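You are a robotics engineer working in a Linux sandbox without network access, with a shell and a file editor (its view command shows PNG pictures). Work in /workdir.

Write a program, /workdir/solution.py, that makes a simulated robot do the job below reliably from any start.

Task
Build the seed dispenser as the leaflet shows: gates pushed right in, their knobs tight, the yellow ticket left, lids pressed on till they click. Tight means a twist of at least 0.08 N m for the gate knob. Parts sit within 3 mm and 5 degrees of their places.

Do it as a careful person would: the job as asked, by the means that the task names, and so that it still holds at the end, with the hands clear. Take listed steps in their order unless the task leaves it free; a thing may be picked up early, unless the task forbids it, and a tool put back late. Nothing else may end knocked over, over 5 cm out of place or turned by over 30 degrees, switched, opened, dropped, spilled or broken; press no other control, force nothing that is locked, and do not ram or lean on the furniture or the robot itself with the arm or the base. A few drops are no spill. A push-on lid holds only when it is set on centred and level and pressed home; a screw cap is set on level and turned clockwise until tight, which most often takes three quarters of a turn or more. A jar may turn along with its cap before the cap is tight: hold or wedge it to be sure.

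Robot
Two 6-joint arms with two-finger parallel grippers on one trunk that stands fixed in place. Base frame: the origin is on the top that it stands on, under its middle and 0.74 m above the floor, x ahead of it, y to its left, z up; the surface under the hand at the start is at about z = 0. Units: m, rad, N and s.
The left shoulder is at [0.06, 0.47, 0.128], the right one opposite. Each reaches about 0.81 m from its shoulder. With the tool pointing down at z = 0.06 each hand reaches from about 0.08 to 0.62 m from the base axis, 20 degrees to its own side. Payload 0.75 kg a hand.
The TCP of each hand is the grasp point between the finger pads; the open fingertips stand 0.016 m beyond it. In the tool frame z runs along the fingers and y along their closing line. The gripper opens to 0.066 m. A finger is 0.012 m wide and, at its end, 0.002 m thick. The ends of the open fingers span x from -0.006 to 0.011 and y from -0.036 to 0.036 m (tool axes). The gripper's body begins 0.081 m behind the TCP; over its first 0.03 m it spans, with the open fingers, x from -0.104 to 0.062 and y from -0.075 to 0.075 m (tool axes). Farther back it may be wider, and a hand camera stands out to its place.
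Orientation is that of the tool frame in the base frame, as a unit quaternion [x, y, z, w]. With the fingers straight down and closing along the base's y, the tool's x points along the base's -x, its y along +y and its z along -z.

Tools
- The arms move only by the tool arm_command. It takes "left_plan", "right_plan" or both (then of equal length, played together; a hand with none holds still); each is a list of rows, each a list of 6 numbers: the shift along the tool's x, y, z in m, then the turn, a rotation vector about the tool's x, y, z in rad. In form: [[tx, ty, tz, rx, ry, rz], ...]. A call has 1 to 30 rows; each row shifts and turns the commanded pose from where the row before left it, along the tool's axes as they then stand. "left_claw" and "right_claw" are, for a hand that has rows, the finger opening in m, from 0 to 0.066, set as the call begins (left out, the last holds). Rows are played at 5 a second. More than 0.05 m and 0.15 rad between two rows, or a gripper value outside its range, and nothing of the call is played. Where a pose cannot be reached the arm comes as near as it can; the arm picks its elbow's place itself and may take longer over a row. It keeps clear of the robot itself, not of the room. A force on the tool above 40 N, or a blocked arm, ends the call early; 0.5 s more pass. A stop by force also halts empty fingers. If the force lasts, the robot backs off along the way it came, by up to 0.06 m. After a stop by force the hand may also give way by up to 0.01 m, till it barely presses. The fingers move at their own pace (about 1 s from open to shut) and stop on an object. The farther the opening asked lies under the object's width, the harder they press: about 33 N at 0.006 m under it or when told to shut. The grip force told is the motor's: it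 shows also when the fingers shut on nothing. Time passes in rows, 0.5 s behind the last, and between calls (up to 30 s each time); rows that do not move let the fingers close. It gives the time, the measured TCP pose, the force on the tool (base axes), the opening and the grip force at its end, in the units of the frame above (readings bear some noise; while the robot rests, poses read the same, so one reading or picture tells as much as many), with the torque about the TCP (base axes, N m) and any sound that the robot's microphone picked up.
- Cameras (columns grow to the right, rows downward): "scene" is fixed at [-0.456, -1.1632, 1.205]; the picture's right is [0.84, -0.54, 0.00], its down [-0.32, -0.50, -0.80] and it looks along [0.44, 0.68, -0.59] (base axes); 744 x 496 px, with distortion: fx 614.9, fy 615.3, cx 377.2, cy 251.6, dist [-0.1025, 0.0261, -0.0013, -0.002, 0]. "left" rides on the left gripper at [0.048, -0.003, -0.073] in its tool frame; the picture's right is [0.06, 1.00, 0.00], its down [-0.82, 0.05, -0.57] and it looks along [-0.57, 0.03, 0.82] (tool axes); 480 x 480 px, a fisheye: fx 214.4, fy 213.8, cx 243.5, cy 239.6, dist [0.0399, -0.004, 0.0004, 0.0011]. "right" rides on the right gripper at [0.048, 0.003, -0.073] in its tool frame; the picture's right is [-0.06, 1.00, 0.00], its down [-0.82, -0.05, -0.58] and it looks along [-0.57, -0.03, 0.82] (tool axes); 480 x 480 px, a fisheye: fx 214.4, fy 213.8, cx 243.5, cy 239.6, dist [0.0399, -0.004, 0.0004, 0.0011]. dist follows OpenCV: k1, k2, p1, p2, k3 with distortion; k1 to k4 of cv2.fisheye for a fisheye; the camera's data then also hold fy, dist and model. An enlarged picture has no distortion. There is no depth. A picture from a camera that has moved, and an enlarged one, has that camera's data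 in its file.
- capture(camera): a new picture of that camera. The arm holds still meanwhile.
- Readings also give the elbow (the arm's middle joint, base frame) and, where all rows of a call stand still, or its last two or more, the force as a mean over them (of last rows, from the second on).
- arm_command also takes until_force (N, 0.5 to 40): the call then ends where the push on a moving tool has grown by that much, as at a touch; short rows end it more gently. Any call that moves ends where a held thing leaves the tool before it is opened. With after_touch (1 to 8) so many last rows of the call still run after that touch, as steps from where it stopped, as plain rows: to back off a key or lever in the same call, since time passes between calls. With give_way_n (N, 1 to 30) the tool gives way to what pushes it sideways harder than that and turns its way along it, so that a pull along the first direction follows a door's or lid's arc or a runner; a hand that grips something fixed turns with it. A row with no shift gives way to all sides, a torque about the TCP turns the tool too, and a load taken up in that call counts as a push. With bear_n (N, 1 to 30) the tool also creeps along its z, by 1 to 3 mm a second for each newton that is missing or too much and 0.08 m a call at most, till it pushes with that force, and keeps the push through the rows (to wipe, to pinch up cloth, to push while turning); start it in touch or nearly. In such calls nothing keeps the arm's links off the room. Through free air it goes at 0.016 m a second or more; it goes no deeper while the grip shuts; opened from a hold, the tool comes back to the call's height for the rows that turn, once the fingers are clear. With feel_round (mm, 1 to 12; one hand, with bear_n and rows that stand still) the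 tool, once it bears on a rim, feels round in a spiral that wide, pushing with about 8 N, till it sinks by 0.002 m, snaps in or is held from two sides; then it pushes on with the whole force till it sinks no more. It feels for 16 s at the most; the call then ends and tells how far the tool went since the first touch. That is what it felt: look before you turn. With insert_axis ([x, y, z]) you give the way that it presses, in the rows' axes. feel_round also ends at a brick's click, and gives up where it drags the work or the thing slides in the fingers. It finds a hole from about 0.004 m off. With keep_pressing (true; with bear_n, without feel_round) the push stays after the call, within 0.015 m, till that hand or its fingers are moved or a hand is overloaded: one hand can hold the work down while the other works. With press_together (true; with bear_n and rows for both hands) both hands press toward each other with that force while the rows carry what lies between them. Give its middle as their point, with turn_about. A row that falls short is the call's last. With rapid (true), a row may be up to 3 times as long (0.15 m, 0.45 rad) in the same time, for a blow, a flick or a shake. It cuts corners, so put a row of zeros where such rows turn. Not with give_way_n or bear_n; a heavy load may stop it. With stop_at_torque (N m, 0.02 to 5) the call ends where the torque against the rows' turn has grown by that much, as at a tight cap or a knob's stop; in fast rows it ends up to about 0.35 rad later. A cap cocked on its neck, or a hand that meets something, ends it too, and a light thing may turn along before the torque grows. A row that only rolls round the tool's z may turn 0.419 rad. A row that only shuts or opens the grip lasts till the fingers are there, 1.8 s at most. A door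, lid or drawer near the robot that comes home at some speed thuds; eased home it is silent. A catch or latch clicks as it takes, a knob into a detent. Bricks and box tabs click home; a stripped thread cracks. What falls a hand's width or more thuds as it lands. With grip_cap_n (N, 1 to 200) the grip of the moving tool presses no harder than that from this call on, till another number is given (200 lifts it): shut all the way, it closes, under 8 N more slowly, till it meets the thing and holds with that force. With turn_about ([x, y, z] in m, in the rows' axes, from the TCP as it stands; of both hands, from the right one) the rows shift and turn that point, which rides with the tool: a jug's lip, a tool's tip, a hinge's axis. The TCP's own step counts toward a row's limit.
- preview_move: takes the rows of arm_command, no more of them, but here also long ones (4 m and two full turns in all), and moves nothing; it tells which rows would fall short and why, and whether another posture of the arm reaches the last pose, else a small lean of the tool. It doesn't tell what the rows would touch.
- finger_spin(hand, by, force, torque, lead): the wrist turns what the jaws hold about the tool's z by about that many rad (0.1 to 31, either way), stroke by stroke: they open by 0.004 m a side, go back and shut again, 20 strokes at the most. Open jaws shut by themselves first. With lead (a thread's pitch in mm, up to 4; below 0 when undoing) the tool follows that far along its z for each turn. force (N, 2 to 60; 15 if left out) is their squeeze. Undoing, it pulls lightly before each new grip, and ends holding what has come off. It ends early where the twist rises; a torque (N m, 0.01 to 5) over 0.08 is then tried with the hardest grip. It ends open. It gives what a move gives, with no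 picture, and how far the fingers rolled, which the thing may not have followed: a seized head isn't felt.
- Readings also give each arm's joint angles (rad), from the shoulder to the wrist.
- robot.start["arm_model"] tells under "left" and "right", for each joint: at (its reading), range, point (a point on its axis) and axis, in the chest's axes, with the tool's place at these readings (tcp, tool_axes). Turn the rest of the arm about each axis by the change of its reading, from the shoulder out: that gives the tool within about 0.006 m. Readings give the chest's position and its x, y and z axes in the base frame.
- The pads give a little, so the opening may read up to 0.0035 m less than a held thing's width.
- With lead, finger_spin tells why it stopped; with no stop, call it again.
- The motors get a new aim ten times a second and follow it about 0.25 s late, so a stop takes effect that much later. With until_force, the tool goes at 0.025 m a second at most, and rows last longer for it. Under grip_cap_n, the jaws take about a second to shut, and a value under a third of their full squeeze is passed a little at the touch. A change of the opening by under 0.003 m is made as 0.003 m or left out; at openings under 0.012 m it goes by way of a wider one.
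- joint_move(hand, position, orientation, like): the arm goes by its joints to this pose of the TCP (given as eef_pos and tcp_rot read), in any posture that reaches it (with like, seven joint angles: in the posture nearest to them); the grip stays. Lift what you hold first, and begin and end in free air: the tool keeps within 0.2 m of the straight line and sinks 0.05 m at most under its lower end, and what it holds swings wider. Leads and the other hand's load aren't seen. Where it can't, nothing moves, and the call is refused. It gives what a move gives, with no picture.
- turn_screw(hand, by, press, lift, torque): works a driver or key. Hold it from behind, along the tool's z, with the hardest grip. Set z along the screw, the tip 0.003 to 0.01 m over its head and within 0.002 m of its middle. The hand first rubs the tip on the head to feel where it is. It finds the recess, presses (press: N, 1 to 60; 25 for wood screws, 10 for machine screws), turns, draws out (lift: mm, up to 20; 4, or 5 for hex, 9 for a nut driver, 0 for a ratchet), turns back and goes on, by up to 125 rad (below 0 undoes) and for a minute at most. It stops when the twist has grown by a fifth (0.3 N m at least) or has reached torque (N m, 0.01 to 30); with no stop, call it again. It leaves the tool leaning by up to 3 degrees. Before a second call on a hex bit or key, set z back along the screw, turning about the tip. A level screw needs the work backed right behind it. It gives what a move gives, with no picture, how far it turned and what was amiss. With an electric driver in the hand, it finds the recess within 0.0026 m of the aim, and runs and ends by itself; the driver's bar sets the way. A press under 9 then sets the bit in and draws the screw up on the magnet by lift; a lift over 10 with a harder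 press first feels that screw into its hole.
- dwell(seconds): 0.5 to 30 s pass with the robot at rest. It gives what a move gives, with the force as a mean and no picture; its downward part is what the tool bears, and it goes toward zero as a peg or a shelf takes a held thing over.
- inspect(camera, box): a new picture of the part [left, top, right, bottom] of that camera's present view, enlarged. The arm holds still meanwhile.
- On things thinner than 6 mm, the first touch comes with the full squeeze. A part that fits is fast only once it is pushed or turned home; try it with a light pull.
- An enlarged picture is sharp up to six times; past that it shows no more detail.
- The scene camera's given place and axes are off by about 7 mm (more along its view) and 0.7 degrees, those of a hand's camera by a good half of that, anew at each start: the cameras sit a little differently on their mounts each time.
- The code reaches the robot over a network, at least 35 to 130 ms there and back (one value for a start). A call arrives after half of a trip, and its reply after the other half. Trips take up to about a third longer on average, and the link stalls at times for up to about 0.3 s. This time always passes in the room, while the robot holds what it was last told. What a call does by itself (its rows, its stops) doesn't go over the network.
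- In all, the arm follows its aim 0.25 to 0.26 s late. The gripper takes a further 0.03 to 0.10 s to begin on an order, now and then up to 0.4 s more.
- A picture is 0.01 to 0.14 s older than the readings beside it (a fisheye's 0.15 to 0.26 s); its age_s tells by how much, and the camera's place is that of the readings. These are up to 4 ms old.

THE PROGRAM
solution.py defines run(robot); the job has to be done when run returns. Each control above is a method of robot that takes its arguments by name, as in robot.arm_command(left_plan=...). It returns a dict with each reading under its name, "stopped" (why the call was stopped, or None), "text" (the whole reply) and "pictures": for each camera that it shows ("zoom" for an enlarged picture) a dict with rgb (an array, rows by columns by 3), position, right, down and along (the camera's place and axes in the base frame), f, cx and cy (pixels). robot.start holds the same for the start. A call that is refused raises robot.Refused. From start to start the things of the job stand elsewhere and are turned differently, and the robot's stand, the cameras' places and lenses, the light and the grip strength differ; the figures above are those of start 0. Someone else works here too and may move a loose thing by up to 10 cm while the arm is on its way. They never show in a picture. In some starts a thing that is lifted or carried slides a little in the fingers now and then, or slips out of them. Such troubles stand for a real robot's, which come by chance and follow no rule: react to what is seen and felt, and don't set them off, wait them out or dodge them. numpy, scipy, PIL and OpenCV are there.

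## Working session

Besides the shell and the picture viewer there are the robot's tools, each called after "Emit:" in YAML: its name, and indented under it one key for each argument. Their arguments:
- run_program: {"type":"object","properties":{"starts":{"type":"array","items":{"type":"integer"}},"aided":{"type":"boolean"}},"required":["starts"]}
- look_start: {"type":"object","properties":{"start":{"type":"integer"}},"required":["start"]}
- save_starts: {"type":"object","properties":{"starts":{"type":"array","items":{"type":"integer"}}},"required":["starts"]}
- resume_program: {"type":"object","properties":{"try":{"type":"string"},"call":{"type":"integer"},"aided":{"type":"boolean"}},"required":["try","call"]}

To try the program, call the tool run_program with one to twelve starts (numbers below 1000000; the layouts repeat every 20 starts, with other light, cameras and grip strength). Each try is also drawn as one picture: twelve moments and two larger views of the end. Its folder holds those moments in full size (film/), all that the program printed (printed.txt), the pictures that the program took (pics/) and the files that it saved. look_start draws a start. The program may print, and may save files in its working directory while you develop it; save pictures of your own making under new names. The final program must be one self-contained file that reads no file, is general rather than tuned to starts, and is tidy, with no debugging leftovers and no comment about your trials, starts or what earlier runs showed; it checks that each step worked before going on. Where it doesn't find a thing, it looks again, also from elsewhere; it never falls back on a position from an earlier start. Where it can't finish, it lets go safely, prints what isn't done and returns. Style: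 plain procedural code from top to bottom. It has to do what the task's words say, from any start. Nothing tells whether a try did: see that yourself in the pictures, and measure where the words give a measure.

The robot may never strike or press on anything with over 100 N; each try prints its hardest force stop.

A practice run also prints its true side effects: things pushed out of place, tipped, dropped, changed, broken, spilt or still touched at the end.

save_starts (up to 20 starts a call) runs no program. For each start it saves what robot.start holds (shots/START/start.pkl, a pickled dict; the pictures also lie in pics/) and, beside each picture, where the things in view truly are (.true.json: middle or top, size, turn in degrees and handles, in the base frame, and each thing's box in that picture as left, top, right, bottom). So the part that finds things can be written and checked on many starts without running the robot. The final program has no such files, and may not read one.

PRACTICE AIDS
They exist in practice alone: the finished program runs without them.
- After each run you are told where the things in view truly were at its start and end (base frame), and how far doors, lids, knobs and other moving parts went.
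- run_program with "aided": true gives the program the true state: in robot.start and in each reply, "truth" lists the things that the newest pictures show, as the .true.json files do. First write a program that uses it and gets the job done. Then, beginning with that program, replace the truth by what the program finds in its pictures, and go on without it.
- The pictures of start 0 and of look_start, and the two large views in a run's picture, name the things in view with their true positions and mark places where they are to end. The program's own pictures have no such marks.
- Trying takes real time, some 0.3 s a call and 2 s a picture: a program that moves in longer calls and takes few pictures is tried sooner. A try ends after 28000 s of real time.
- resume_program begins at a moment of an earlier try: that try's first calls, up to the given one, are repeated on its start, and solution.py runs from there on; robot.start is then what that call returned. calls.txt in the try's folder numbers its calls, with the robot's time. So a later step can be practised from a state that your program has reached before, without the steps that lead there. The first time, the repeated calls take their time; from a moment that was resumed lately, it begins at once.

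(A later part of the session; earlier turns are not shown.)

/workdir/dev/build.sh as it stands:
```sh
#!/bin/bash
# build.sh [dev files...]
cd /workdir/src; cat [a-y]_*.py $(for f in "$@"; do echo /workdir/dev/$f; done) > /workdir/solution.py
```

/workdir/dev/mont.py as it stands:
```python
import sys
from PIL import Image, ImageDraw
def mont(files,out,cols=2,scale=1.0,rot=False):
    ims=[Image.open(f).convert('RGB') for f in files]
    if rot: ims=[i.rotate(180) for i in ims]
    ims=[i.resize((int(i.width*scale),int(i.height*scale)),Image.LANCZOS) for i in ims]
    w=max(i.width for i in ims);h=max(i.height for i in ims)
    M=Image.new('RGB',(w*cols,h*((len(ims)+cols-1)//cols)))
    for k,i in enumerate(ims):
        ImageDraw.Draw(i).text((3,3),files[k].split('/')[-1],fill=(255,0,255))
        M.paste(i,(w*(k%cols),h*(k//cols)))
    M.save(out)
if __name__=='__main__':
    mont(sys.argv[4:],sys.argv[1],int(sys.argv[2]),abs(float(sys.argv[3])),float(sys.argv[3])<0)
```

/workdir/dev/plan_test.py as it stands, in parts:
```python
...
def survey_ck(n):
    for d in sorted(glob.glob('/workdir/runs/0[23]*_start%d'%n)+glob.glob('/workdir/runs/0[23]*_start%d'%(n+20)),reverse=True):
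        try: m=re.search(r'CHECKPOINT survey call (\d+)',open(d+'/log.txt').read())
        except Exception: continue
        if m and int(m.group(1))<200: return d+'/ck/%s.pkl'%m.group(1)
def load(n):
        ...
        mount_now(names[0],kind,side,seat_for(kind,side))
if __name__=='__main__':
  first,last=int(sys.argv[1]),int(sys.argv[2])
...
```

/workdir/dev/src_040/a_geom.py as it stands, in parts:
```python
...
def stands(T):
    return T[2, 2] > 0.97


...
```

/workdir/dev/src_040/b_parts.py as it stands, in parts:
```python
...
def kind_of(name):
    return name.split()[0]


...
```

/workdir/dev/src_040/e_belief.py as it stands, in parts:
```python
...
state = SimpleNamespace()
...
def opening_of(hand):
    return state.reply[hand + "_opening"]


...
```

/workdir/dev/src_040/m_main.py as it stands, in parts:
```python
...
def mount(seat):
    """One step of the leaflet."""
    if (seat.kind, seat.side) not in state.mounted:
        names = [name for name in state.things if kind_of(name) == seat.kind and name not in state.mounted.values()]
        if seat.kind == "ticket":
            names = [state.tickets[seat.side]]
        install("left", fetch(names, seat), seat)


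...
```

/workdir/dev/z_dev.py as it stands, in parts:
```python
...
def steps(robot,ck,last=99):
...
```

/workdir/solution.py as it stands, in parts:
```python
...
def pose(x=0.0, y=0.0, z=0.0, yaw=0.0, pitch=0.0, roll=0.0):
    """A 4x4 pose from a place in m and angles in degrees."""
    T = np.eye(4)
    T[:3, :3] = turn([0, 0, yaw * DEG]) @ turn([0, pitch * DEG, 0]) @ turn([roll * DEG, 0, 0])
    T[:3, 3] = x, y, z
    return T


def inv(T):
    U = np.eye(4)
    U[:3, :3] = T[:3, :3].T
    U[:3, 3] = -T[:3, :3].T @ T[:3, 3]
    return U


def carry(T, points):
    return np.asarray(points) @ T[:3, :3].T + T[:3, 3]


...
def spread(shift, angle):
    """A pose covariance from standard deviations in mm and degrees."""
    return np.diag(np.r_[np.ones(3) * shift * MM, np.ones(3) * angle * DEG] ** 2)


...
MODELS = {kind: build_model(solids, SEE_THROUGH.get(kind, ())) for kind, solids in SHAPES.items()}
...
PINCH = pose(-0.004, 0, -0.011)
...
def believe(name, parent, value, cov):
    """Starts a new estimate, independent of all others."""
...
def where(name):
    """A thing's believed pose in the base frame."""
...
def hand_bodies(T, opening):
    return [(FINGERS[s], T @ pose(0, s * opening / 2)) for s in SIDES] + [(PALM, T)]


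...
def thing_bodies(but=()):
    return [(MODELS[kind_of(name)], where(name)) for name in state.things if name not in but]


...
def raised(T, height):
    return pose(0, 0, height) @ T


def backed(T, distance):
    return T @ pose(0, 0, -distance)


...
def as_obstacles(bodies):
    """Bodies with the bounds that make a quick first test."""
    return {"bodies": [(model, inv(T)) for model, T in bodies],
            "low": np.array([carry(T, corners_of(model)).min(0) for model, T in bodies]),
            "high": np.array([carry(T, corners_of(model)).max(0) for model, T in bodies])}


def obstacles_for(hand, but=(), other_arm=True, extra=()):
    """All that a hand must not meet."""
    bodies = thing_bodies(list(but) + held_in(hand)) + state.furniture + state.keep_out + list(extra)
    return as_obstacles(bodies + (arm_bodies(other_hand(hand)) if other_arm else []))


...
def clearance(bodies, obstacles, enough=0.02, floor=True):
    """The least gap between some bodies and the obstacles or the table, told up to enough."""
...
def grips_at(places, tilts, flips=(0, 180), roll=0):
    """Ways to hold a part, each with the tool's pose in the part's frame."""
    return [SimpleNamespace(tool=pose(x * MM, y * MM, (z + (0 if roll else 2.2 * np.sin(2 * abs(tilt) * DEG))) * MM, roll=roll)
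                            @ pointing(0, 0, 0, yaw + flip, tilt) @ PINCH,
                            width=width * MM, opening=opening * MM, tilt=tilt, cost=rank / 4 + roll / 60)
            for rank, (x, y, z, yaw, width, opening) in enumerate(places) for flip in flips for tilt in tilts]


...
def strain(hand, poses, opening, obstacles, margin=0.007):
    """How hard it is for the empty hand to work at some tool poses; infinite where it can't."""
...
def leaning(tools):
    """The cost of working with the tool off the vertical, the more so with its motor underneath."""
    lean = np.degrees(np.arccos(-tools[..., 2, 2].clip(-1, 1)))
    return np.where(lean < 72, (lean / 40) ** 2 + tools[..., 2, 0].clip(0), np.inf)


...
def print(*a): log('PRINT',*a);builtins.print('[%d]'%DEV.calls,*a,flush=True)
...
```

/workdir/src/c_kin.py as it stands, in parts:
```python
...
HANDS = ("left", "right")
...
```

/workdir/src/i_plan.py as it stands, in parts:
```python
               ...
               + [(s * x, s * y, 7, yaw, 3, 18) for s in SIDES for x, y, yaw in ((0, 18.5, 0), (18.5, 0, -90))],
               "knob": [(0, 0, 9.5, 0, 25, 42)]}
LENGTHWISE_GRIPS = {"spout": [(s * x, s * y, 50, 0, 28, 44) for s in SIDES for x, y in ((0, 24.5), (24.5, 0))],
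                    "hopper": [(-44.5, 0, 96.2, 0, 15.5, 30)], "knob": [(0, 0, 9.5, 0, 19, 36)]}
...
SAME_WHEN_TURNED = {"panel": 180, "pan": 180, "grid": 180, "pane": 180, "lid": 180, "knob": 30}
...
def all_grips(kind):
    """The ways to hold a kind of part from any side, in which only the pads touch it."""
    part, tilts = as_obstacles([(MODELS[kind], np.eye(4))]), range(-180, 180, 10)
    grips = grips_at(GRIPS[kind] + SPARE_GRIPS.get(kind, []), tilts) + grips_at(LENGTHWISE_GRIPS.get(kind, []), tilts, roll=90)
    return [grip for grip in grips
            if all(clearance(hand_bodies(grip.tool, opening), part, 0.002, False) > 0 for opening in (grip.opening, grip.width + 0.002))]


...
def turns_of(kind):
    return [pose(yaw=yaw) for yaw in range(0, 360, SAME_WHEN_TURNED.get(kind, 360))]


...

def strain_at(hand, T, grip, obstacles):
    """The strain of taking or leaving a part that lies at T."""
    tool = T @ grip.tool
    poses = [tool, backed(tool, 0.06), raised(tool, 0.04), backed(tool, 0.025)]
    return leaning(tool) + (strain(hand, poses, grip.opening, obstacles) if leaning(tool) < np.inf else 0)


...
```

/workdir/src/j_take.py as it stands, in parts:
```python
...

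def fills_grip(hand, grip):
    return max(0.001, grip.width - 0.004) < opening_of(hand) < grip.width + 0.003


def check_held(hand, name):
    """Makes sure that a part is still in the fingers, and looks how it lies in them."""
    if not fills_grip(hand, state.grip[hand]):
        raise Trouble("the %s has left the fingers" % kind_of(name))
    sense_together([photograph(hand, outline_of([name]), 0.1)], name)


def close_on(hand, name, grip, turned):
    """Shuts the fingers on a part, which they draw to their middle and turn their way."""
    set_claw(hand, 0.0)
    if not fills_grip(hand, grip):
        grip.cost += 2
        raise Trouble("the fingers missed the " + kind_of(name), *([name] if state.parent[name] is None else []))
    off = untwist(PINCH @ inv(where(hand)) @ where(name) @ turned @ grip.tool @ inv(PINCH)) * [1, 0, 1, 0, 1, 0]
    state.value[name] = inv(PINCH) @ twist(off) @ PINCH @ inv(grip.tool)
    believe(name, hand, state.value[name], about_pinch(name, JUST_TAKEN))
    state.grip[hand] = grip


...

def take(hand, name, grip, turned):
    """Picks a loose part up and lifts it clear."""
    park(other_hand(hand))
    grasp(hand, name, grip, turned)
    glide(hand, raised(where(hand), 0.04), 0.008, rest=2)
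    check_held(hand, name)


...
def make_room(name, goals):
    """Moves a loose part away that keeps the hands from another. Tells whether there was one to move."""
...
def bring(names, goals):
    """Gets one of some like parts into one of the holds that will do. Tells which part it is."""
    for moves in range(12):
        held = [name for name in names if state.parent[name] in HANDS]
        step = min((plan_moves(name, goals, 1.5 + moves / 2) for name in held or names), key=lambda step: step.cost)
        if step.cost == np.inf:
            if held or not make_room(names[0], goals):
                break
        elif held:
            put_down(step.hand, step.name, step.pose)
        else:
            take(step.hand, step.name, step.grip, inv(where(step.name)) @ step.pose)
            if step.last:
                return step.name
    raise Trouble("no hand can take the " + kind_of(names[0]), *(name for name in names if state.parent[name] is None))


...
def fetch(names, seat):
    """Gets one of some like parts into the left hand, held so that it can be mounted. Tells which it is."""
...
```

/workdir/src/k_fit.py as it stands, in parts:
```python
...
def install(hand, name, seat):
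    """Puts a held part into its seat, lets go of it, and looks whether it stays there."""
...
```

Emit:
resume_program:
  try: "040_start91"
  call: 138

```text
start 91: the program ran to its end; ended at 200 s after 21 calls; force stops 0; side effects: none; picture: runs/041_start91/film.png
truly, at the start (base frame, m): dispenser foot middle [0.368, 0.146, 0.018], turned -94.0 degrees; bin bracket middle [0.225, 0.373, 0.024], turned -93.0 degrees; spill pan middle [0.373, 0.348, 0.009], turned -4.0 degrees; spill grid middle [0.574, 0.272, 0.007], turned -83.0 degrees; side panel middle [0.406, 0.505, 0.062], turned -53.0 degrees; spout housing middle [0.314, -0.009, 0.032], turned -100.0 degrees; slide gate middle [0.216, 0.175, 0.014], turned -86.0 degrees; seed hopper middle [0.427, -0.016, 0.058], turned -82.0 degrees; hopper pane middle [0.402, -0.202, 0.037], turned -65.0 degrees; chia price ticket middle [0.331, -0.236, 0.029], turned -65.0 degrees; side panel middle [0.435, 0.467, 0.062], turned -53.0 degrees; spout housing middle [0.308, -0.087, 0.032], turned -91.0 degrees; slide gate middle [0.217, 0.098, 0.014], turned -100.0 degrees; seed hopper middle [0.42, -0.097, 0.058], turned -91.0 degrees; hopper pane middle [0.438, -0.185, 0.037], turned -65.0 degrees; flax price ticket middle [0.367, -0.219, 0.029], turned -65.0 degrees
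truly, at the end (base frame, m): dispenser foot middle [0.368, 0.146, 0.018], turned -94.0 degrees; bin bracket middle [0.225, 0.373, 0.024], turned -93.0 degrees; spill pan middle [0.373, 0.348, 0.009], turned -4.0 degrees; spill grid middle [0.576, 0.269, 0.007], turned -83.0 degrees; side panel middle [0.362, 0.062, 0.068], turned -94.0 degrees; spout housing middle [0.314, -0.009, 0.032], turned -100.0 degrees; slide gate middle [0.216, 0.175, 0.014], turned -86.0 degrees; seed hopper middle [0.427, -0.016, 0.058], turned -82.0 degrees; hopper pane middle [0.402, -0.202, 0.037], turned -65.0 degrees; chia price ticket middle [0.331, -0.236, 0.029], turned -65.0 degrees; side panel middle [0.517, 0.382, 0.013], turned -83.0 degrees; spout housing middle [0.308, -0.087, 0.032], turned -91.0 degrees; slide gate middle [0.217, 0.098, 0.014], turned -100.0 degrees; seed hopper middle [0.42, -0.097, 0.058], turned -91.0 degrees; hopper pane middle [0.438, -0.185, 0.037], turned -65.0 degrees; flax price ticket middle [0.367, -0.219, 0.029], turned -65.0 degrees
```

```bash
cd /workdir; cat runs/041_start91/log.txt | cut -c1-200; ls runs/041_start91/pics | tail; python dev/mont.py /tmp/a.png 4 0.8 $(ls runs/041_start91/pics/*left.png | tail -4)
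```

```text
[138 177s] 1 0 1 [ 551.45  371.25   18.4  -169.33  -11.21  179.69] -0.0020833211707469105 0.0007715922045733066
[138 177s] 1 0.112 1 [478.41 442.59  19.32 168.6  -10.47 -88.21] -0.001508006203763559 0.22314854858042846
[138 177s] 1 0.112 -1 [ 478.66  434.73   20.77 -168.6    10.47   91.79] -0.0014716789868577558 0.2668628969685775
[138 177s] -1 0 1 [ 497.63  315.88   39.7  -168.6    10.47   91.79] 0.004576414043170069 0.19126783226252794
[138 177s] -1 0 -1 [497.38 323.74  38.24 168.6  -10.47 -88.21] 0.004540200231804143 0.3041588161205472
[138 177s] -1 0.112 -1 [ 432.44  387.17   39.06 -169.33  -11.21  179.69] 0.008416838046863155 0.00010859890473862972
[140 180s]   accept #1 l panel 2 m=0.70 n=271 d [ 0.5 -1.1 -2.2 -0.2  0.1  0.1] sd [1.7 1.6 1.7 0.6 0.7 0.6]
[140 180s]   support panel 2 127
[142 182s]   accept #2 l panel 2 m=0.72 n=214 d [-0.2  0.  -0.3 -0.   0.1 -0. ] sd [0.8 0.5 0.8 0.3 0.4 0.3]
[142 182s]   support panel 2 125
[146 185s] CHECKPOINT at corner call 146 real 211 cpu 0
[147 185s]    > capture taken
[149 191s] op 0.0 10.2
[150 191s] op 0.0 10.1
[151 192s] op 0.0 10.5
[152 193s] op 0.0 10.5
[153 194s] op 0.0 10.4
[154 194s] op 0.0 10.2
[155 194s]    > capture taken
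[156 197s] op 0.0
[157 197s]    > capture taken
[158 200s] op 0.0
[159 200s]    > capture taken
167_zoom.json
167_zoom.png
172_left.json
172_left.png
181_left.json
181_left.png
183_left.json
183_left.png
186_left.json
186_left.png
```

View /tmp/a.png

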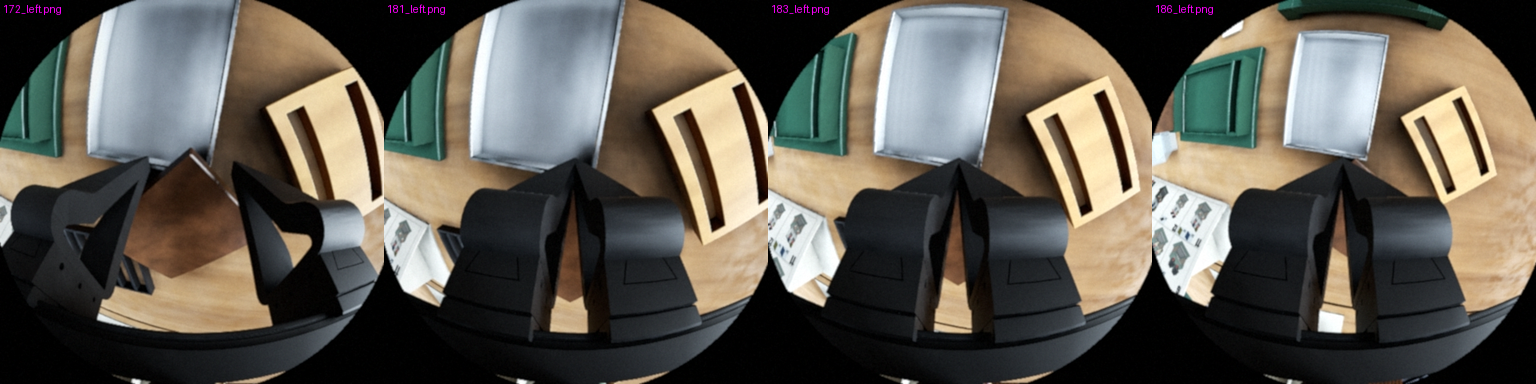

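```bash
cd /workdir; cat dev/fall_test.py; sed -n 1,75p src/a_geom.py; ls runs | grep -E "^0(30|35)"; ls runs/030_start9/ck
```

```text
from plan_test import *
kind=sys.argv[1];first=[k for k,_ in LEAFLET].index(kind)
for n in map(int,sys.argv[2:]):
    rng=np.random.default_rng(n)
    for rep in range(3):
        r=load(n);out.clear();skip(first+rep%2)
        names=[x for x in state.things if kind_of(x)==kind and x not in state.mounted.values()]
        name=names[0]
        for other in names[1:]: state.mounted['x',0]=other
        rests=resting_poses(kind);k=rng.integers(1,len(rests));ob=obstacles_for('left',[name],other_arm=False)
        c=where(name)[:2,3] if rep<2 else np.array([.28,0])
        while 1:
            T=pose(*c+rng.normal(size=2)*.04,0,rng.uniform(0,360))@rests[k]
            if clearance([(MODELS[kind],T)],ob,floor=False)>.002: break
        believe(name,None,T,spread(1,1));t=time.time()
        try: S.fetch([name],seat_for(*LEAFLET[first+rep%2]))
        except Trouble as e: out.append('FAIL %s %s'%(e,[f.name for f in traceback.extract_tb(e.__traceback__)][1:]))
        print(n,TOPPLED[kind][k-1],(carry(T,middle_of(MODELS[kind]))[:2]*1e3).round(),'%.0fs'%(time.time()-t),' '.join(out),flush=True)
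from functools import cache
from itertools import islice, product, takewhile
from types import SimpleNamespace

import cv2
import numpy as np
from scipy.spatial import ConvexHull
from scipy.spatial.transform import Rotation

MM = 0.001
DEG = np.pi / 180


# ---------------------------------------------------------------- poses

def turn(vector):
    return cv2.Rodrigues(np.array(vector, float))[0]


def pose(x=0.0, y=0.0, z=0.0, yaw=0.0, pitch=0.0, roll=0.0):
    """A 4x4 pose from a place in m and angles in degrees."""
    T = np.eye(4)
    T[:3, :3] = turn([0, 0, yaw * DEG]) @ turn([0, pitch * DEG, 0]) @ turn([roll * DEG, 0, 0])
    T[:3, 3] = x, y, z
    return T


def inv(T):
    U = np.eye(4)
    U[:3, :3] = T[:3, :3].T
    U[:3, 3] = -T[:3, :3].T @ T[:3, 3]
    return U


def carry(T, points):
    return np.asarray(points) @ T[:3, :3].T + T[:3, 3]


def twist(d):
    """The pose made of the shift d[:3] and the rotation vector d[3:]."""
    T = np.eye(4)
    T[:3, :3] = turn(d[3:])
    T[:3, 3] = d[:3]
    return T


def untwist(T):
    sine = 0.5 * np.array([T[2, 1] - T[1, 2], T[0, 2] - T[2, 0], T[1, 0] - T[0, 1]])
    angle = np.arctan2(np.linalg.norm(sine), 0.5 * (np.trace(T[:3, :3]) - 1))
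    vector = sine / np.sinc(angle / np.pi) if angle < 3 else Rotation.from_matrix(T[:3, :3]).as_rotvec()
    return np.concatenate([T[:3, 3], vector])


def skew(v):
    return np.array([[0, -v[2], v[1]], [v[2], 0, -v[0]], [-v[1], v[0], 0]])


def adjoint(T):
    """Takes a small motion in the frame T to the same motion in T's parent frame."""
    A = np.zeros((6, 6))
    A[:3, :3] = A[3:, 3:] = T[:3, :3]
    A[:3, 3:] = skew(T[:3, 3]) @ T[:3, :3]
    return A


def spread(shift, angle):
    """A pose covariance from standard deviations in mm and degrees."""
    return np.diag(np.r_[np.ones(3) * shift * MM, np.ones(3) * angle * DEG] ** 2)


def in_own_axes(T, cov, point):
    """A covariance about a point of the pose T and along the base's axes, told about and along T itself."""
    A = adjoint(inv(T) @ pose(*carry(T, point)))
    return A @ cov @ A.T

030_start0
030_start10
030_start11
030_start12
030_start2
030_start3
030_start4
030_start5
030_start6
030_start7
030_start8
030_start9
035_start60
035_start61
035_start62
035_start63
035_start64
035_start65
035_start66
035_start67
035_start68
035_start69
035_start70
035_start71
110.pkl
111.pkl
189.pkl
206.pkl
234.pkl
259.pkl
61.pkl
74.pkl
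97.pkl
```

```bash
cd /workdir; dev/build.sh; cp solution.py /tmp/sol_clean.py; cat > dev/lean_test.py <<'E'
import sys,pickle,glob,re,time,numpy as np
sys.path.insert(0,'/workdir')
import solution as S
from solution import *
from scipy.optimize import minimize
np.set_printoptions(precision=1,suppress=True,linewidth=200)
def load(path):
    vars(state).clear();vars(state).update(pickle.load(open(path,'rb')))
def rest(name,xy,yaw):
    M=MODELS['panel'];pts=[]
    for m,T in thing_bodies([name]): pts.append(carry(T,m['points']))
    pts=np.vstack(pts);pts=pts[np.linalg.norm(pts[:,:2]-xy,axis=1)<.08]
    own=carry(pose(roll=90)@pose(0,0,-.056),M['points'])
    ob=obstacles_for('left',[name],other_arm=False)
    def place(a): return pose(*xy,0,yaw,a[0],a[1])
    def height(a):
        T=place(a);h=-carry(T,own)[:,2].min()
        n=T[:3,2];z=(-.006-(pts[:,:2]-xy)@n[:2])/n[2]
        loc=carry(inv(T),np.c_[pts[:,:2],z]);ins=(abs(loc[:,0])<.045)&(abs(loc[:,1])<.056)
        return max(h,(pts[:,2]-z)[ins].max()) if ins.any() else h
    r=min((minimize(height,a0,method='Nelder-Mead',options=dict(initial_simplex=np.array([a0,a0+[8,0],a0+[0,8]]))) for a0 in np.array([[0,0.],[10,10],[-10,-10]])),key=lambda r:r.fun)
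    return raised(place(r.x),r.fun)@pose(roll=90)@pose(0,0,-.056),r
def cases():
    for log in sorted(glob.glob('/workdir/runs/0[34][05]_start[6-9]?/log.txt')):
        for m in list(re.finditer(r'CHECKPOINT holding (panel \d) call (\d+)',open(log).read()))[:2]:
            load(log.replace('log.txt','ck/%s.pkl'%m[2]));name=m[1]
            rng=np.random.default_rng(int(m[2]));T=where(name)
            way=where('foot')[:2,3]-T[:2,3];way/=np.linalg.norm(way)
            for k in range(50):
                xy=T[:2,3]+way*rng.uniform(.02,.14)+T[:2,1]*rng.choice([-1,1])*rng.uniform(.05,.1)+rng.normal(size=2)*.015
                U,r=rest(name,xy,np.degrees(np.arctan2(T[1,0],T[0,0]))+rng.normal()*25)
                if r.fun<.05 and abs(r.x).max()<50: break
            believe(name,None,U,spread(1,1))
            yield log.split('/')[3],name,U,r
if __name__=='__main__':
    places=[(x,0,z,0,12,w) for w in (20,) for x in (0,-20,20,-37,37) for z in (104,8)]+[(x,0,z,0,12,20) for x in (37,-37) for z in (32,56,80)]
    part=as_obstacles([(MODELS['panel'],np.eye(4))])
    grips=[g for g in grips_at(places,range(-180,180,15)) if clearance(hand_bodies(g.tool,g.opening),part,.002,False)>0]
    print(len(grips))
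    opts=[]
    for g in grips:
        for sk in (0,-10,10,-20,20,-30,30):
            t=g.tool@inv(PINCH)@pose(roll=sk)@PINCH
            if all(clearance(hand_bodies(backed(t,d),.024),part,.002,False)>0.001 for d in (0,)): opts.append((sk,t,g))
    print(len(opts))
    ok=0;tot=0;flat=0
    for run,name,U,r in cases():
        ob=obstacles_for('left',[name],other_arm=False);res=[];t0=time.time()
        for sk,t,g in opts:
            tool=U@t
            if leaning(tool)<np.inf:
                c=strain('left',[tool,backed(tool,.05),raised(tool,.04)],.024,ob,.003)
                if c<np.inf: res.append((abs(sk),round(c,1)))
        tot+=1;ok+=bool(res);flat+=r.fun<.0075
        print(run,name,r.x,'h %.0f'%(r.fun*1e3),len(res),sorted(res)[:2],'%.0fs'%(time.time()-t0),flush=True)
    print(tot,'flat',flat,'ok',ok)
E
python dev/lean_test.py
```

```text
576
2320
035_start60 panel 2 [-0.  -0.1] h 24 3 [(30, np.float64(1.7)), (30, np.float64(1.8))] 1s
035_start60 panel 1 [-0.  -0.1] h 24 6 [(30, np.float64(1.6)), (30, np.float64(1.7))] 1s
035_start61 panel 1 [15.1  6.4] h 23 33 [(20, np.float64(1.2)), (20, np.float64(1.3))] 1s
035_start61 panel 2 [15.7  3.9] h 21 20 [(20, np.float64(1.4)), (20, np.float64(1.7))] 1s
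035_start62 panel 2 [-0.1 -0.1] h 24 0 [] 0s
035_start62 panel 1 [-0.1 -0.1] h 24 3 [(30, np.float64(2.1)), (30, np.float64(2.4))] 0s
035_start63 panel 2 [ -0.2 -24.1] h 28 16 [(20, np.float64(0.6)), (20, np.float64(0.7))] 1s
035_start63 panel 1 [  0.8 -18.4] h 24 1 [(30, np.float64(2.7))] 0s
035_start64 panel 1 [0.4 3.1] h 27 10 [(30, np.float64(0.4)), (30, np.float64(0.5))] 0s
035_start64 panel 2 [-3.9 10.2] h 24 40 [(20, np.float64(1.1)), (20, np.float64(1.2))] 1s
035_start65 panel 1 [ 1.6 -0.4] h 24 5 [(30, np.float64(1.3)), (30, np.float64(1.4))] 0s
035_start65 panel 2 [-1.3  4.7] h 29 12 [(30, np.float64(0.1)), (30, np.float64(0.1))] 0s
035_start66 panel 1 [-0.  -0.1] h 24 4 [(30, np.float64(1.7)), (30, np.float64(1.8))] 1s
035_start66 panel 2 [  4.1 -10.7] h 34 3 [(20, np.float64(2.4)), (30, np.float64(0.8))] 0s
035_start67 panel 1 [-0.1 -0.1] h 24 0 [] 0s
035_start67 panel 2 [-0. -0.] h 30 20 [(30, np.float64(1.0)), (30, np.float64(1.0))] 1s
035_start68 panel 1 [ 15.8 -14.3] h 31 73 [(0, np.float64(1.7)), (0, np.float64(1.7))] 1s
035_start68 panel 2 [0.1 5.9] h 29 0 [] 0s
035_start69 panel 2 [-0.1 -0.1] h 24 0 [] 1s
035_start69 panel 1 [ -4.7 -26.7] h 36 112 [(0, np.float64(0.9)), (0, np.float64(0.9))] 1s
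035_start70 panel 1 [ 2.5 -1. ] h 22 0 [] 0s
035_start70 panel 2 [ 0.  -0.1] h 24 0 [] 1s
035_start71 panel 1 [10.  23.7] h 45 71 [(0, np.float64(0.1)), (0, np.float64(0.3))] 1s
035_start71 panel 2 [ 0. -0.] h 24 4 [(30, np.float64(1.6)), (30, np.float64(1.6))] 1s
040_start80 panel 2 [-0.  -0.1] h 24 3 [(30, np.float64(1.6)), (30, np.float64(1.9))] 1s
040_start80 panel 1 [-0.  -0.1] h 24 6 [(30, np.float64(1.6)), (30, np.float64(1.7))] 1s
040_start81 panel 1 [ -1.3 -41.3] h 42 208 [(0, np.float64(0.1)), (0, np.float64(0.1))] 1s
040_start81 panel 2 [  7.2 -10.1] h 35 6 [(30, np.float64(0.7)), (30, np.float64(1.7))] 0s
040_start82 panel 2 [ 8.5 -9.3] h 36 131 [(20, np.float64(0.8)), (20, np.float64(0.8))] 1s
040_start82 panel 1 [-0.1 -0.1] h 30 16 [(30, np.float64(1.0)), (30, np.float64(1.0))] 0s
040_start83 panel 2 [ -0.8 -23.7] h 28 22 [(20, np.float64(0.8)), (20, np.float64(0.9))] 1s
040_start83 panel 1 [ -0.  -19.4] h 24 2 [(30, np.float64(2.0)), (30, np.float64(2.0))] 0s
040_start84 panel 1 [-2.8  3.7] h 27 7 [(30, np.float64(0.7)), (30, np.float64(0.9))] 0s
040_start84 panel 2 [ 0.1 -0.1] h 24 8 [(30, np.float64(1.6)), (30, np.float64(1.7))] 0s
040_start85 panel 1 [1.4 1.9] h 27 4 [(30, np.float64(0.8)), (30, np.float64(0.9))] 0s
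040_start85 panel 2 [-0.   0.1] h 30 28 [(30, np.float64(1.0)), (30, np.float64(1.0))] 0s
040_start86 panel 1 [ 0. -0.] h 24 4 [(30, np.float64(1.7)), (30, np.float64(1.8))] 1s
040_start86 panel 2 [  4.1 -10.8] h 34 3 [(20, np.float64(2.4)), (30, np.float64(0.6))] 0s
040_start87 panel 1 [-0.  -0.1] h 24 0 [] 0s
040_start87 panel 2 [ 3.8 14.6] h 39 149 [(10, np.float64(1.1)), (10, np.float64(1.3))] 1s
040_start88 panel 1 [ -2.3 -21.8] h 28 2 [(30, np.float64(1.8)), (30, np.float64(2.6))] 1s
040_start88 panel 2 [ -1.6 -16.8] h 29 139 [(10, np.float64(0.7)), (10, np.float64(0.7))] 1s
040_start89 panel 2 [-0.1  0. ] h 30 0 [] 1s
040_start89 panel 1 [ 0.1 -0.1] h 24 2 [(30, np.float64(1.6)), (30, np.float64(1.9))] 1s
040_start90 panel 1 [6. 0.] h 24 10 [(30, np.float64(0.5)), (30, np.float64(0.8))] 1s
040_start90 panel 2 [16.  -0.5] h 32 64 [(10, np.float64(1.7)), (10, np.float64(1.7))] 1s
040_start91 panel 1 [ 0.4 -7.1] h 36 39 [(20, np.float64(0.6)), (20, np.float64(1.0))] 1s
040_start91 panel 2 [-2.5  5.5] h 22 10 [(30, np.float64(0.2)), (30, np.float64(0.5))] 0s
48 flat 0 ok 40
```

```bash
cd /workdir; python - <<'E'
def sub(f,a,b):
    s=open(f).read(); assert s.count(a)==1,(f,a,s.count(a)); open(f,'w').write(s.replace(a,b))
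sub('src/i_plan.py','''               "knob": [(0, 0, 9.5, 0, 25, 42)]}
LENGTHWISE''','''               "panel": [(x, 0, z, 0, 12, 25) for x, z in ((0, 104), (18, 104), (38, 56), (38, 80), (36, 103))],
               "knob": [(0, 0, 9.5, 0, 25, 42)]}
LENGTHWISE''')
sub('src/i_plan.py','''    return [pose(yaw=yaw) for yaw in range(0, 360, SAME_WHEN_TURNED.get(kind, 360))]
''','''    """The turns that leave a kind of part just as it was."""
    flips = [np.eye(4)] + [pose(0, 0, 0.112, roll=180)] * (kind == "panel")
    return [flip @ pose(yaw=yaw) for flip in flips for yaw in range(0, 360, SAME_WHEN_TURNED.get(kind, 360))]
''')
sub('src/i_plan.py','''def strain_at(hand, T, grip, obstacles):''','''def strain_at(hand, T, grip, obstacles, margin=0.007):''')
sub('src/i_plan.py','''(strain(hand, poses, grip.opening, obstacles) if''','''(strain(hand, poses, grip.opening, obstacles, margin) if''')
sub('src/j_take.py','''def fills_grip(hand, grip):
    return max(0.001, grip.width - 0.004) < opening_of(hand) < grip.width + 0.003
''','''def fills_grip(hand, grip, spare=0.0):
    return max(0.001, grip.width - 0.004) < opening_of(hand) < grip.width + 0.003 + spare
''')
sub('src/j_take.py','''    if not fills_grip(hand, grip):
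        grip.cost''','''    if not fills_grip(hand, grip, 0.007 * (kind_of(name) == "panel")):
        grip.cost''')
sub('src/j_take.py','''def take(hand, name, grip, turned):''','''def take(hand, name, grip, turned, height=0.04):''')
sub('src/j_take.py','''raised(where(hand), 0.04), 0.008, rest=2)
    check_held(hand, name)
''','''raised(where(hand), height), 0.008, rest=2)
    check_held(hand, name)


def take_by_edge(name):
    """Picks up a panel that lies too flat for the fingers to go along its faces. They pinch a raised edge
    at a slant, and it turns up between them as they lift it. Tells whether there was such an edge."""
    obstacles, options = obstacles_for("left", other_arm=False), []
    for hand, grip, turned, slant in product(HANDS, all_grips("panel"), turns_of("panel"), (-32, -24, -12, 12, 24, 32)):
        turned = turned @ grip.tool @ inv(PINCH) @ pose(roll=slant) @ PINCH @ inv(grip.tool)
        cost = strain_at(hand, where(name) @ turned, grip, obstacles, 0.002) + grip.cost + abs(slant) / 12
        options.append((cost, hand, grip, turned))
    cost, hand, grip, turned = min(options, key=lambda option: option[0])
    if cost < np.inf:
        take(hand, name, grip, turned, 0.08)
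    return cost < np.inf
''')
sub('src/j_take.py','''            if held or not make_room(names[0], goals):''','''            if held or not (kind_of(names[0]) == "panel" and take_by_edge(names[0]) or make_room(names[0], goals)):''')
sub('src/m_main.py','''            names = [state.tickets[seat.side]]
        install("left", fetch(names, seat), seat)''','''            names = [state.tickets[seat.side]]
        fallen = [name for name in names if state.parent[name] is None and not stands(where(name))]
        install("left", fetch(fallen or names, seat), seat)''')
E
grep -n "def stands" -A4 src/*.py; grep -n "def level" -A6 src/*.py
sed -i 's/^wrap(.make_room.*/&\nwrap("take_by_edge",lambda n:log("BY EDGE",n),lambda r,n:log("BY EDGE",r))/' dev/z_dev.py
dev/go.sh 040_start91 138 2
```

```text
src/a_geom.py:77:def stands(T):
src/a_geom.py-78-    return T[2, 2] > 0.97
src/a_geom.py-79-
src/a_geom.py-80-
src/a_geom.py-81-def yaw_of(T):
src/h_find.py:14:def level(T):
src/h_find.py-15-    return pose(T[0, 3], T[1, 3], 0, yaw_of(T))
src/h_find.py-16-
src/h_find.py-17-
src/h_find.py-18-def anchor(view, but=(), most=3):
src/h_find.py-19-    """Corrects the arm's errors by the known things that fill most of a picture."""
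src/h_find.py-20-    back, shown = inv(where(view["hand"] + " camera")), []
```

Emit:
resume_program:
  try: "040_start91"
  call: 138

```text
start 91: the program ran to its end; ended at 276 s after 69 calls; force stops 0; side effects: none; picture: runs/042_start91/film.png
truly, at the start (base frame, m): dispenser foot middle [0.368, 0.146, 0.018], turned -94.0 degrees; bin bracket middle [0.225, 0.373, 0.024], turned -93.0 degrees; spill pan middle [0.373, 0.348, 0.009], turned -4.0 degrees; spill grid middle [0.574, 0.272, 0.007], turned -83.0 degrees; side panel middle [0.406, 0.505, 0.062], turned -53.0 degrees; spout housing middle [0.314, -0.009, 0.032], turned -100.0 degrees; slide gate middle [0.216, 0.175, 0.014], turned -86.0 degrees; seed hopper middle [0.427, -0.016, 0.058], turned -82.0 degrees; hopper pane middle [0.402, -0.202, 0.037], turned -65.0 degrees; chia price ticket middle [0.331, -0.236, 0.029], turned -65.0 degrees; side panel middle [0.435, 0.467, 0.062], turned -53.0 degrees; spout housing middle [0.308, -0.087, 0.032], turned -91.0 degrees; slide gate middle [0.217, 0.098, 0.014], turned -100.0 degrees; seed hopper middle [0.42, -0.097, 0.058], turned -91.0 degrees; hopper pane middle [0.438, -0.185, 0.037], turned -65.0 degrees; flax price ticket middle [0.367, -0.219, 0.029], turned -65.0 degrees
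truly, at the end (base frame, m): 
solution.py:2584: UserWarning: Gimbal lock detected. Setting third angle to zero since it is not possible to uniquely determine all angles.
  if before: before(*a,**k)
[207] 2 of 2 parts are mounted.
[207] END mounted 2 real 158 cpu 12
```

```bash
cd /workdir; ls runs | tail -3; grep -v "stops so far" runs/042_start91/log.txt | grep -v " mv " | cut -c1-190 | head -90
```

```text
040_start91
041_start91
042_start91
[138 177s] STEP panel -1
[138 177s] CHECKPOINT done panel -1 call 138 real 2 cpu 0
[138 177s] STEP panel 1
[138 177s]   PLAN panel 2 inf cpu 1
[138 177s] BY EDGE panel 2
[138 177s] GRASP left panel 2 grip [38.  0. 55.] yaw -180 tilt 100 [526. 338.  17. -89.  15.  46.]
[140 185s]   accept #1 l panel 2 m=0.77 n=353 d [-0.6 -0.6 -2.9 -0.3  0.2 -0. ] sd [1.7 2.1 2.2 0.6 0.8 0.7]
[140 185s]   support panel 2 174
[142 187s]   accept #2 l panel 2 m=0.75 n=342 d [ 0.2 -0.1 -0.2 -0.  -0.   0. ] sd [0.9 0.6 0.8 0.3 0.4 0.2]
[142 187s]   support panel 2 160
[148 192s]   opening 17.8 grip 27.3
[150 196s]   accept #3 l panel 2 m=0.78 n=131 d [-11.3   0.2   7.8   0.2   7.3   0.3] sd [2.5 1.3 2.1 1.  2.  1. ]
[150 196s]   in hand [-0.2 -0.1  4.1 -0.2 -7.  -0.1]
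[150 196s] BY EDGE True
[150 196s]   PLAN panel 2 9.6 left held False cpu 6
[150 196s] PUT left panel 2 [164. 240.  45.   0. -90. 180.]
[152 202s]   accept #4 l panel 2 m=0.65 n=131 d [ 0.2  0.2 -0.  -0.  -0.1 -0.2] sd [1.7 0.9 1.4 0.4 1.3 1. ]
[152 202s]   in hand [-0.2 -0.2  4.  -0.1 -6.9 -0.1]
[160 210s]   accept #5 l panel 2 m=0.73 n=337 d [ 3.7 -1.4 -2.2  0.1 -1.4 -1.9] sd [8.4 5.9 4.4 4.  6.  6. ]
[160 210s]   support panel 2 71
[160 210s]   PLAN panel 2 4.8 left grip [  0.   0. 100.] yaw 0 tilt 30 True cpu 8
[160 210s] GRASP left panel 2 grip [  0.   0. 100.] yaw 0 tilt 30 [163. 240.  49. 122. -88.  59.]
[163 221s]   accept #6 l panel 2 m=0.62 n=315 d [-3.2 -1.1  1.3 -0.1  1.2  1.4] sd [2.3 2.  2.1 0.6 1.  0.5]
[163 221s]   support panel 2 45
[165 222s]   accept #7 l panel 2 m=0.61 n=314 d [-0.3  0.4  0.1 -0.  -0.   0.3] sd [0.6 0.9 0.9 0.5 0.3 0.3]
[165 222s]   support panel 2 41
[171 228s]   opening 11.3 grip 27.9
[173 230s]   accept #8 l panel 2 m=0.61 n=314 d [ 0.4  0.4 -0.7  0.3 -0.1  0.2] sd [3.8 1.8 1.6 1.  2.  1. ]
[173 230s]   in hand [ 0.2 -0.  -0.3 -0.3 -0.1 -0. ]
[173 230s] CHECKPOINT holding panel 2 call 173 real 80 cpu 9
[178 246s]   accept #9 l foot m=0.55 n=1486 d [-1.   0.7  0.3  0.2  0.4 -0.1] sd [1.7 1.6 1.  0.3 0.3 0.5]
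[178 246s]   accept #10 r foot m=0.52 n=1539 d [-0.6 -1.7  1.5 -0.   0.2  0.2] sd [1.7 1.7 1.7 0.4 0.3 0.4]
[178 246s]   accept #11 l panel 2 m=0.58 n=314 d [-0.2 -0.5  0.6 -0.2  0.6 -0. ] sd [2.3 0.6 1.1 0.4 1.2 0.4]
[178 246s]   accept #12 r panel 2 m=0.66 n=337 d [-1.   0.6  2.   0.5  0.   0.4] sd [0.7 0.5 0.8 0.3 0.4 0.4]
[178 246s]   LOOK panel 2 True go 44.0 aside [-3.1  0.2  0. ] turn [ 0.2  0.7 -0.3]
[182 248s]   accept #13 l foot m=0.53 n=1469 d [-0.4  0.4 -0.1  0.1  0.2  0.1] sd [0.4 0.4 0.3 0.2 0.2 0.2]
[182 248s]   accept #14 r foot m=0.53 n=1535 d [-0.2 -0.3  0.1 -0.1  0.2  0. ] sd [0.4 0.3 0.3 0.2 0.2 0.2]
[182 248s]   accept #15 l panel 2 m=0.57 n=314 d [ 0.1 -0.2  0.1  0.  -0.1 -0. ] sd [0.4 0.3 0.3 0.2 0.3 0.2]
[182 248s]   accept #16 r panel 2 m=0.68 n=338 d [-0.2  0.4  0.5  0.2  0.   0. ] sd [0.4 0.4 0.3 0.2 0.2 0.2]
[182 248s]   LOOK panel 2 True go 33.8 aside [0.7 0.8 0. ] turn [-0.  -0.3  0.4]
[190 255s] ENTER panel 2 True go 19.4 aside [-0.1  0.2  0. ] turn [0.3 0.3 0.2]
[190 255s] ENTER panel 2 True go 19.4 aside [-0.1  0.2  0. ] turn [0.3 0.3 0.2]
[192 255s]   accept #17 l foot m=0.52 n=1382 d [ 0.1  0.3 -0.1  0.1  0.1 -0. ] sd [0.3 0.3 0.3 0.1 0.1 0.1]
[192 255s]   accept #18 r foot m=0.53 n=1381 d [-0.2 -0.3  0.1 -0.   0.2 -0. ] sd [0.3 0.3 0.3 0.1 0.1 0.1]
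[192 255s]   accept #19 l panel 2 m=0.59 n=304 d [-1.5 -0.2 -0.7 -0.   0.8 -0. ] sd [2.3 0.6 1.  0.3 1.2 0.3]
[192 255s]   accept #20 r panel 2 m=0.63 n=229 d [ 0.5  0.1  0.3  0.  -0.4  0.1] sd [0.9 0.4 0.5 0.3 0.4 0.3]
[192 255s]   LOOK panel 2 True go 18.9 aside [-1.4  0.1  0. ] turn [0.2 0.8 0.2]
[192 255s] ENTER panel 2 True go 18.9 aside [-1.4  0.1  0. ] turn [0.2 0.8 0.2]
[200 261s]   accept #21 l foot m=0.50 n=1345 d [ 0.4  0.1  0.7 -0.1 -0.  -0. ] sd [0.4 0.4 0.4 0.1 0.1 0.1]
[200 261s]   accept #22 r foot m=0.53 n=1343 d [-0.1  0.1 -0.  -0.1  0.2  0.1] sd [0.3 0.3 0.2 0.1 0.1 0.1]
[200 261s]   SHIFTED panel 2 [-4.4  2.9 -0.4  1.6  1.9  0.7]
[200 261s]   accept #23 l panel 2 m=0.61 n=286 d [ 0.9 -0.1 -0.2 -0.  -0.2 -0.1] sd [3.8 0.8 1.5 0.5 2.  0.5]
[200 261s]   accept #24 r panel 2 m=0.63 n=233 d [-0.7  0.3  0.  -0.1  0.2  0.3] sd [1.  0.5 0.5 0.3 0.4 0.3]
[200 261s]   LOOK panel 2 True go 0.6 aside [-1.6  0.4  0. ] turn [0.7 0.9 0.4]
[200 261s]   SITS panel 2 True (0.0015,) proud 1.4 go 0.6 aside [-1.6  0.4  0. ] turn [0.7 0.9 0.4]
[205 266s]   accept #25 l foot m=0.58 n=1583 d [ 0.3 -0.7  0.6 -0.1 -0.1  0.1] sd [0.6 0.5 0.5 0.2 0.2 0.2]
[205 266s]   accept #26 r foot m=0.52 n=1387 d [-0.1 -0.1  0.  -0.   0.1  0. ] sd [0.3 0.2 0.2 0.1 0.1 0.1]
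[205 266s]   accept #27 l panel 2 m=0.61 n=288 d [-0.1  0.1  0.1 -0.1 -0.  -0.2] sd [0.5 0.5 0.5 0.4 0.4 0.4]
[205 266s]   accept #28 r panel 2 m=0.69 n=284 d [-0.6  0.4  0.  -0.1  0.2  0.3] sd [0.4 0.4 0.4 0.2 0.3 0.3]
[205 266s]   LOOK panel 2 True go 0.1 aside [-0.4  0.3  0. ] turn [-0.2 -0.  -0. ]
[205 266s]   SITS panel 2 True () proud 0.1 go 0.1 aside [-0.4  0.3  0. ] turn [-0.2 -0.  -0. ]
[205 266s] CHECKPOINT done panel 1 call 205 real 148 cpu 12
[207 276s] PRINT 2 of 2 parts are mounted.
[207 276s] PRINT END mounted 2 real 158 cpu 12
```

View /workdir/runs/042_start91/film.png

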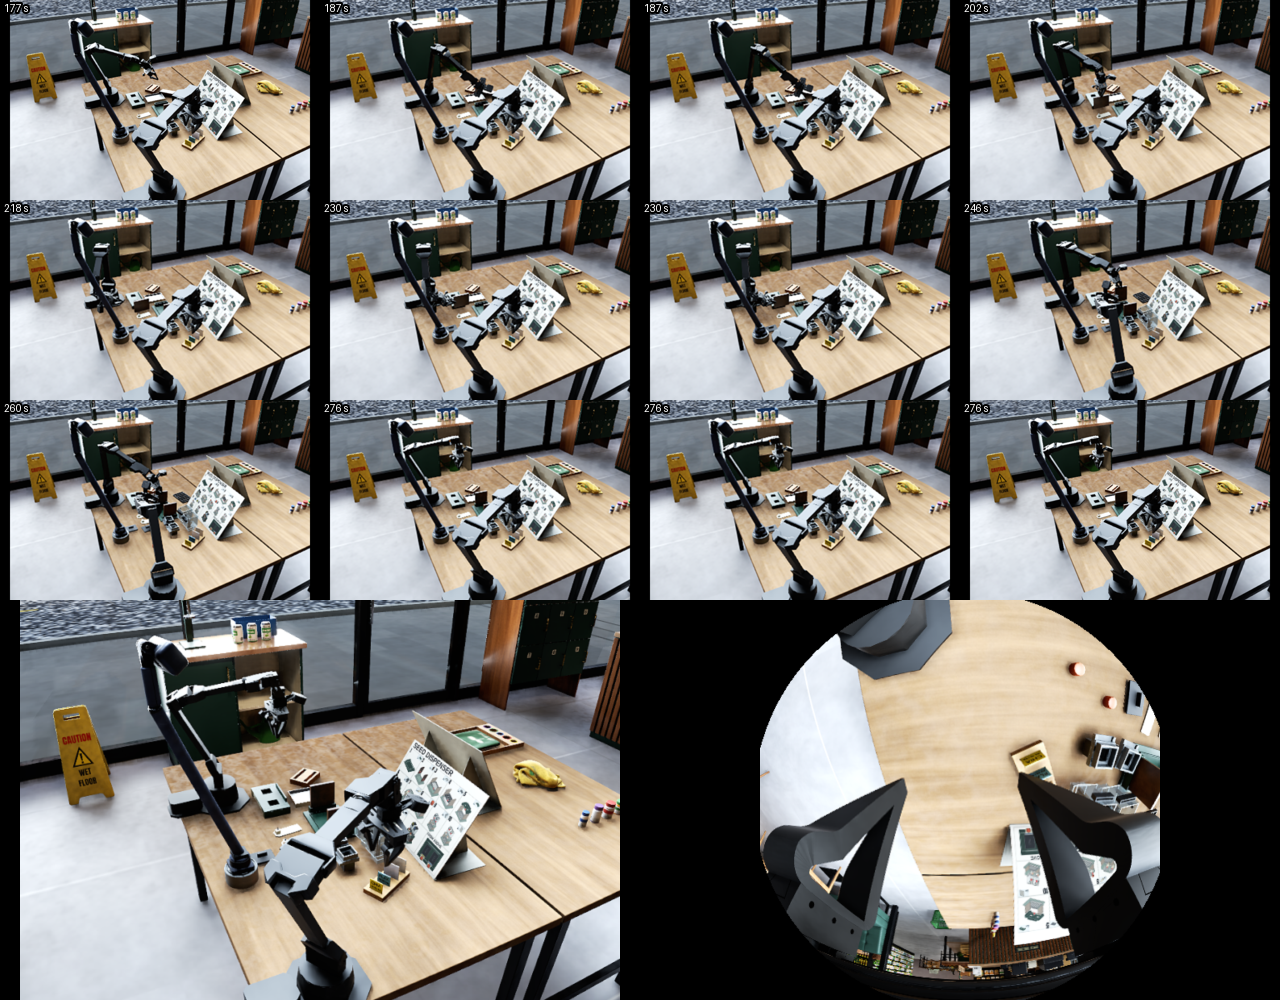

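```bash
cd /workdir; cp -r src dev/src_042; cat > dev/main.py <<'E'
DROP=dict(panel=1.0)
def run(robot): steps(robot,None,3)
E
dev/build.sh z_dev.py drop.py main.py; python -m py_compile solution.py; rm -rf runs/03[0-4]_*/ph runs/03[6-9]_*/ph runs/03[0-9]_*/pics; df -h . | tail -1
```

```text
/dev/vda        252G   18G   64G  22% /
```

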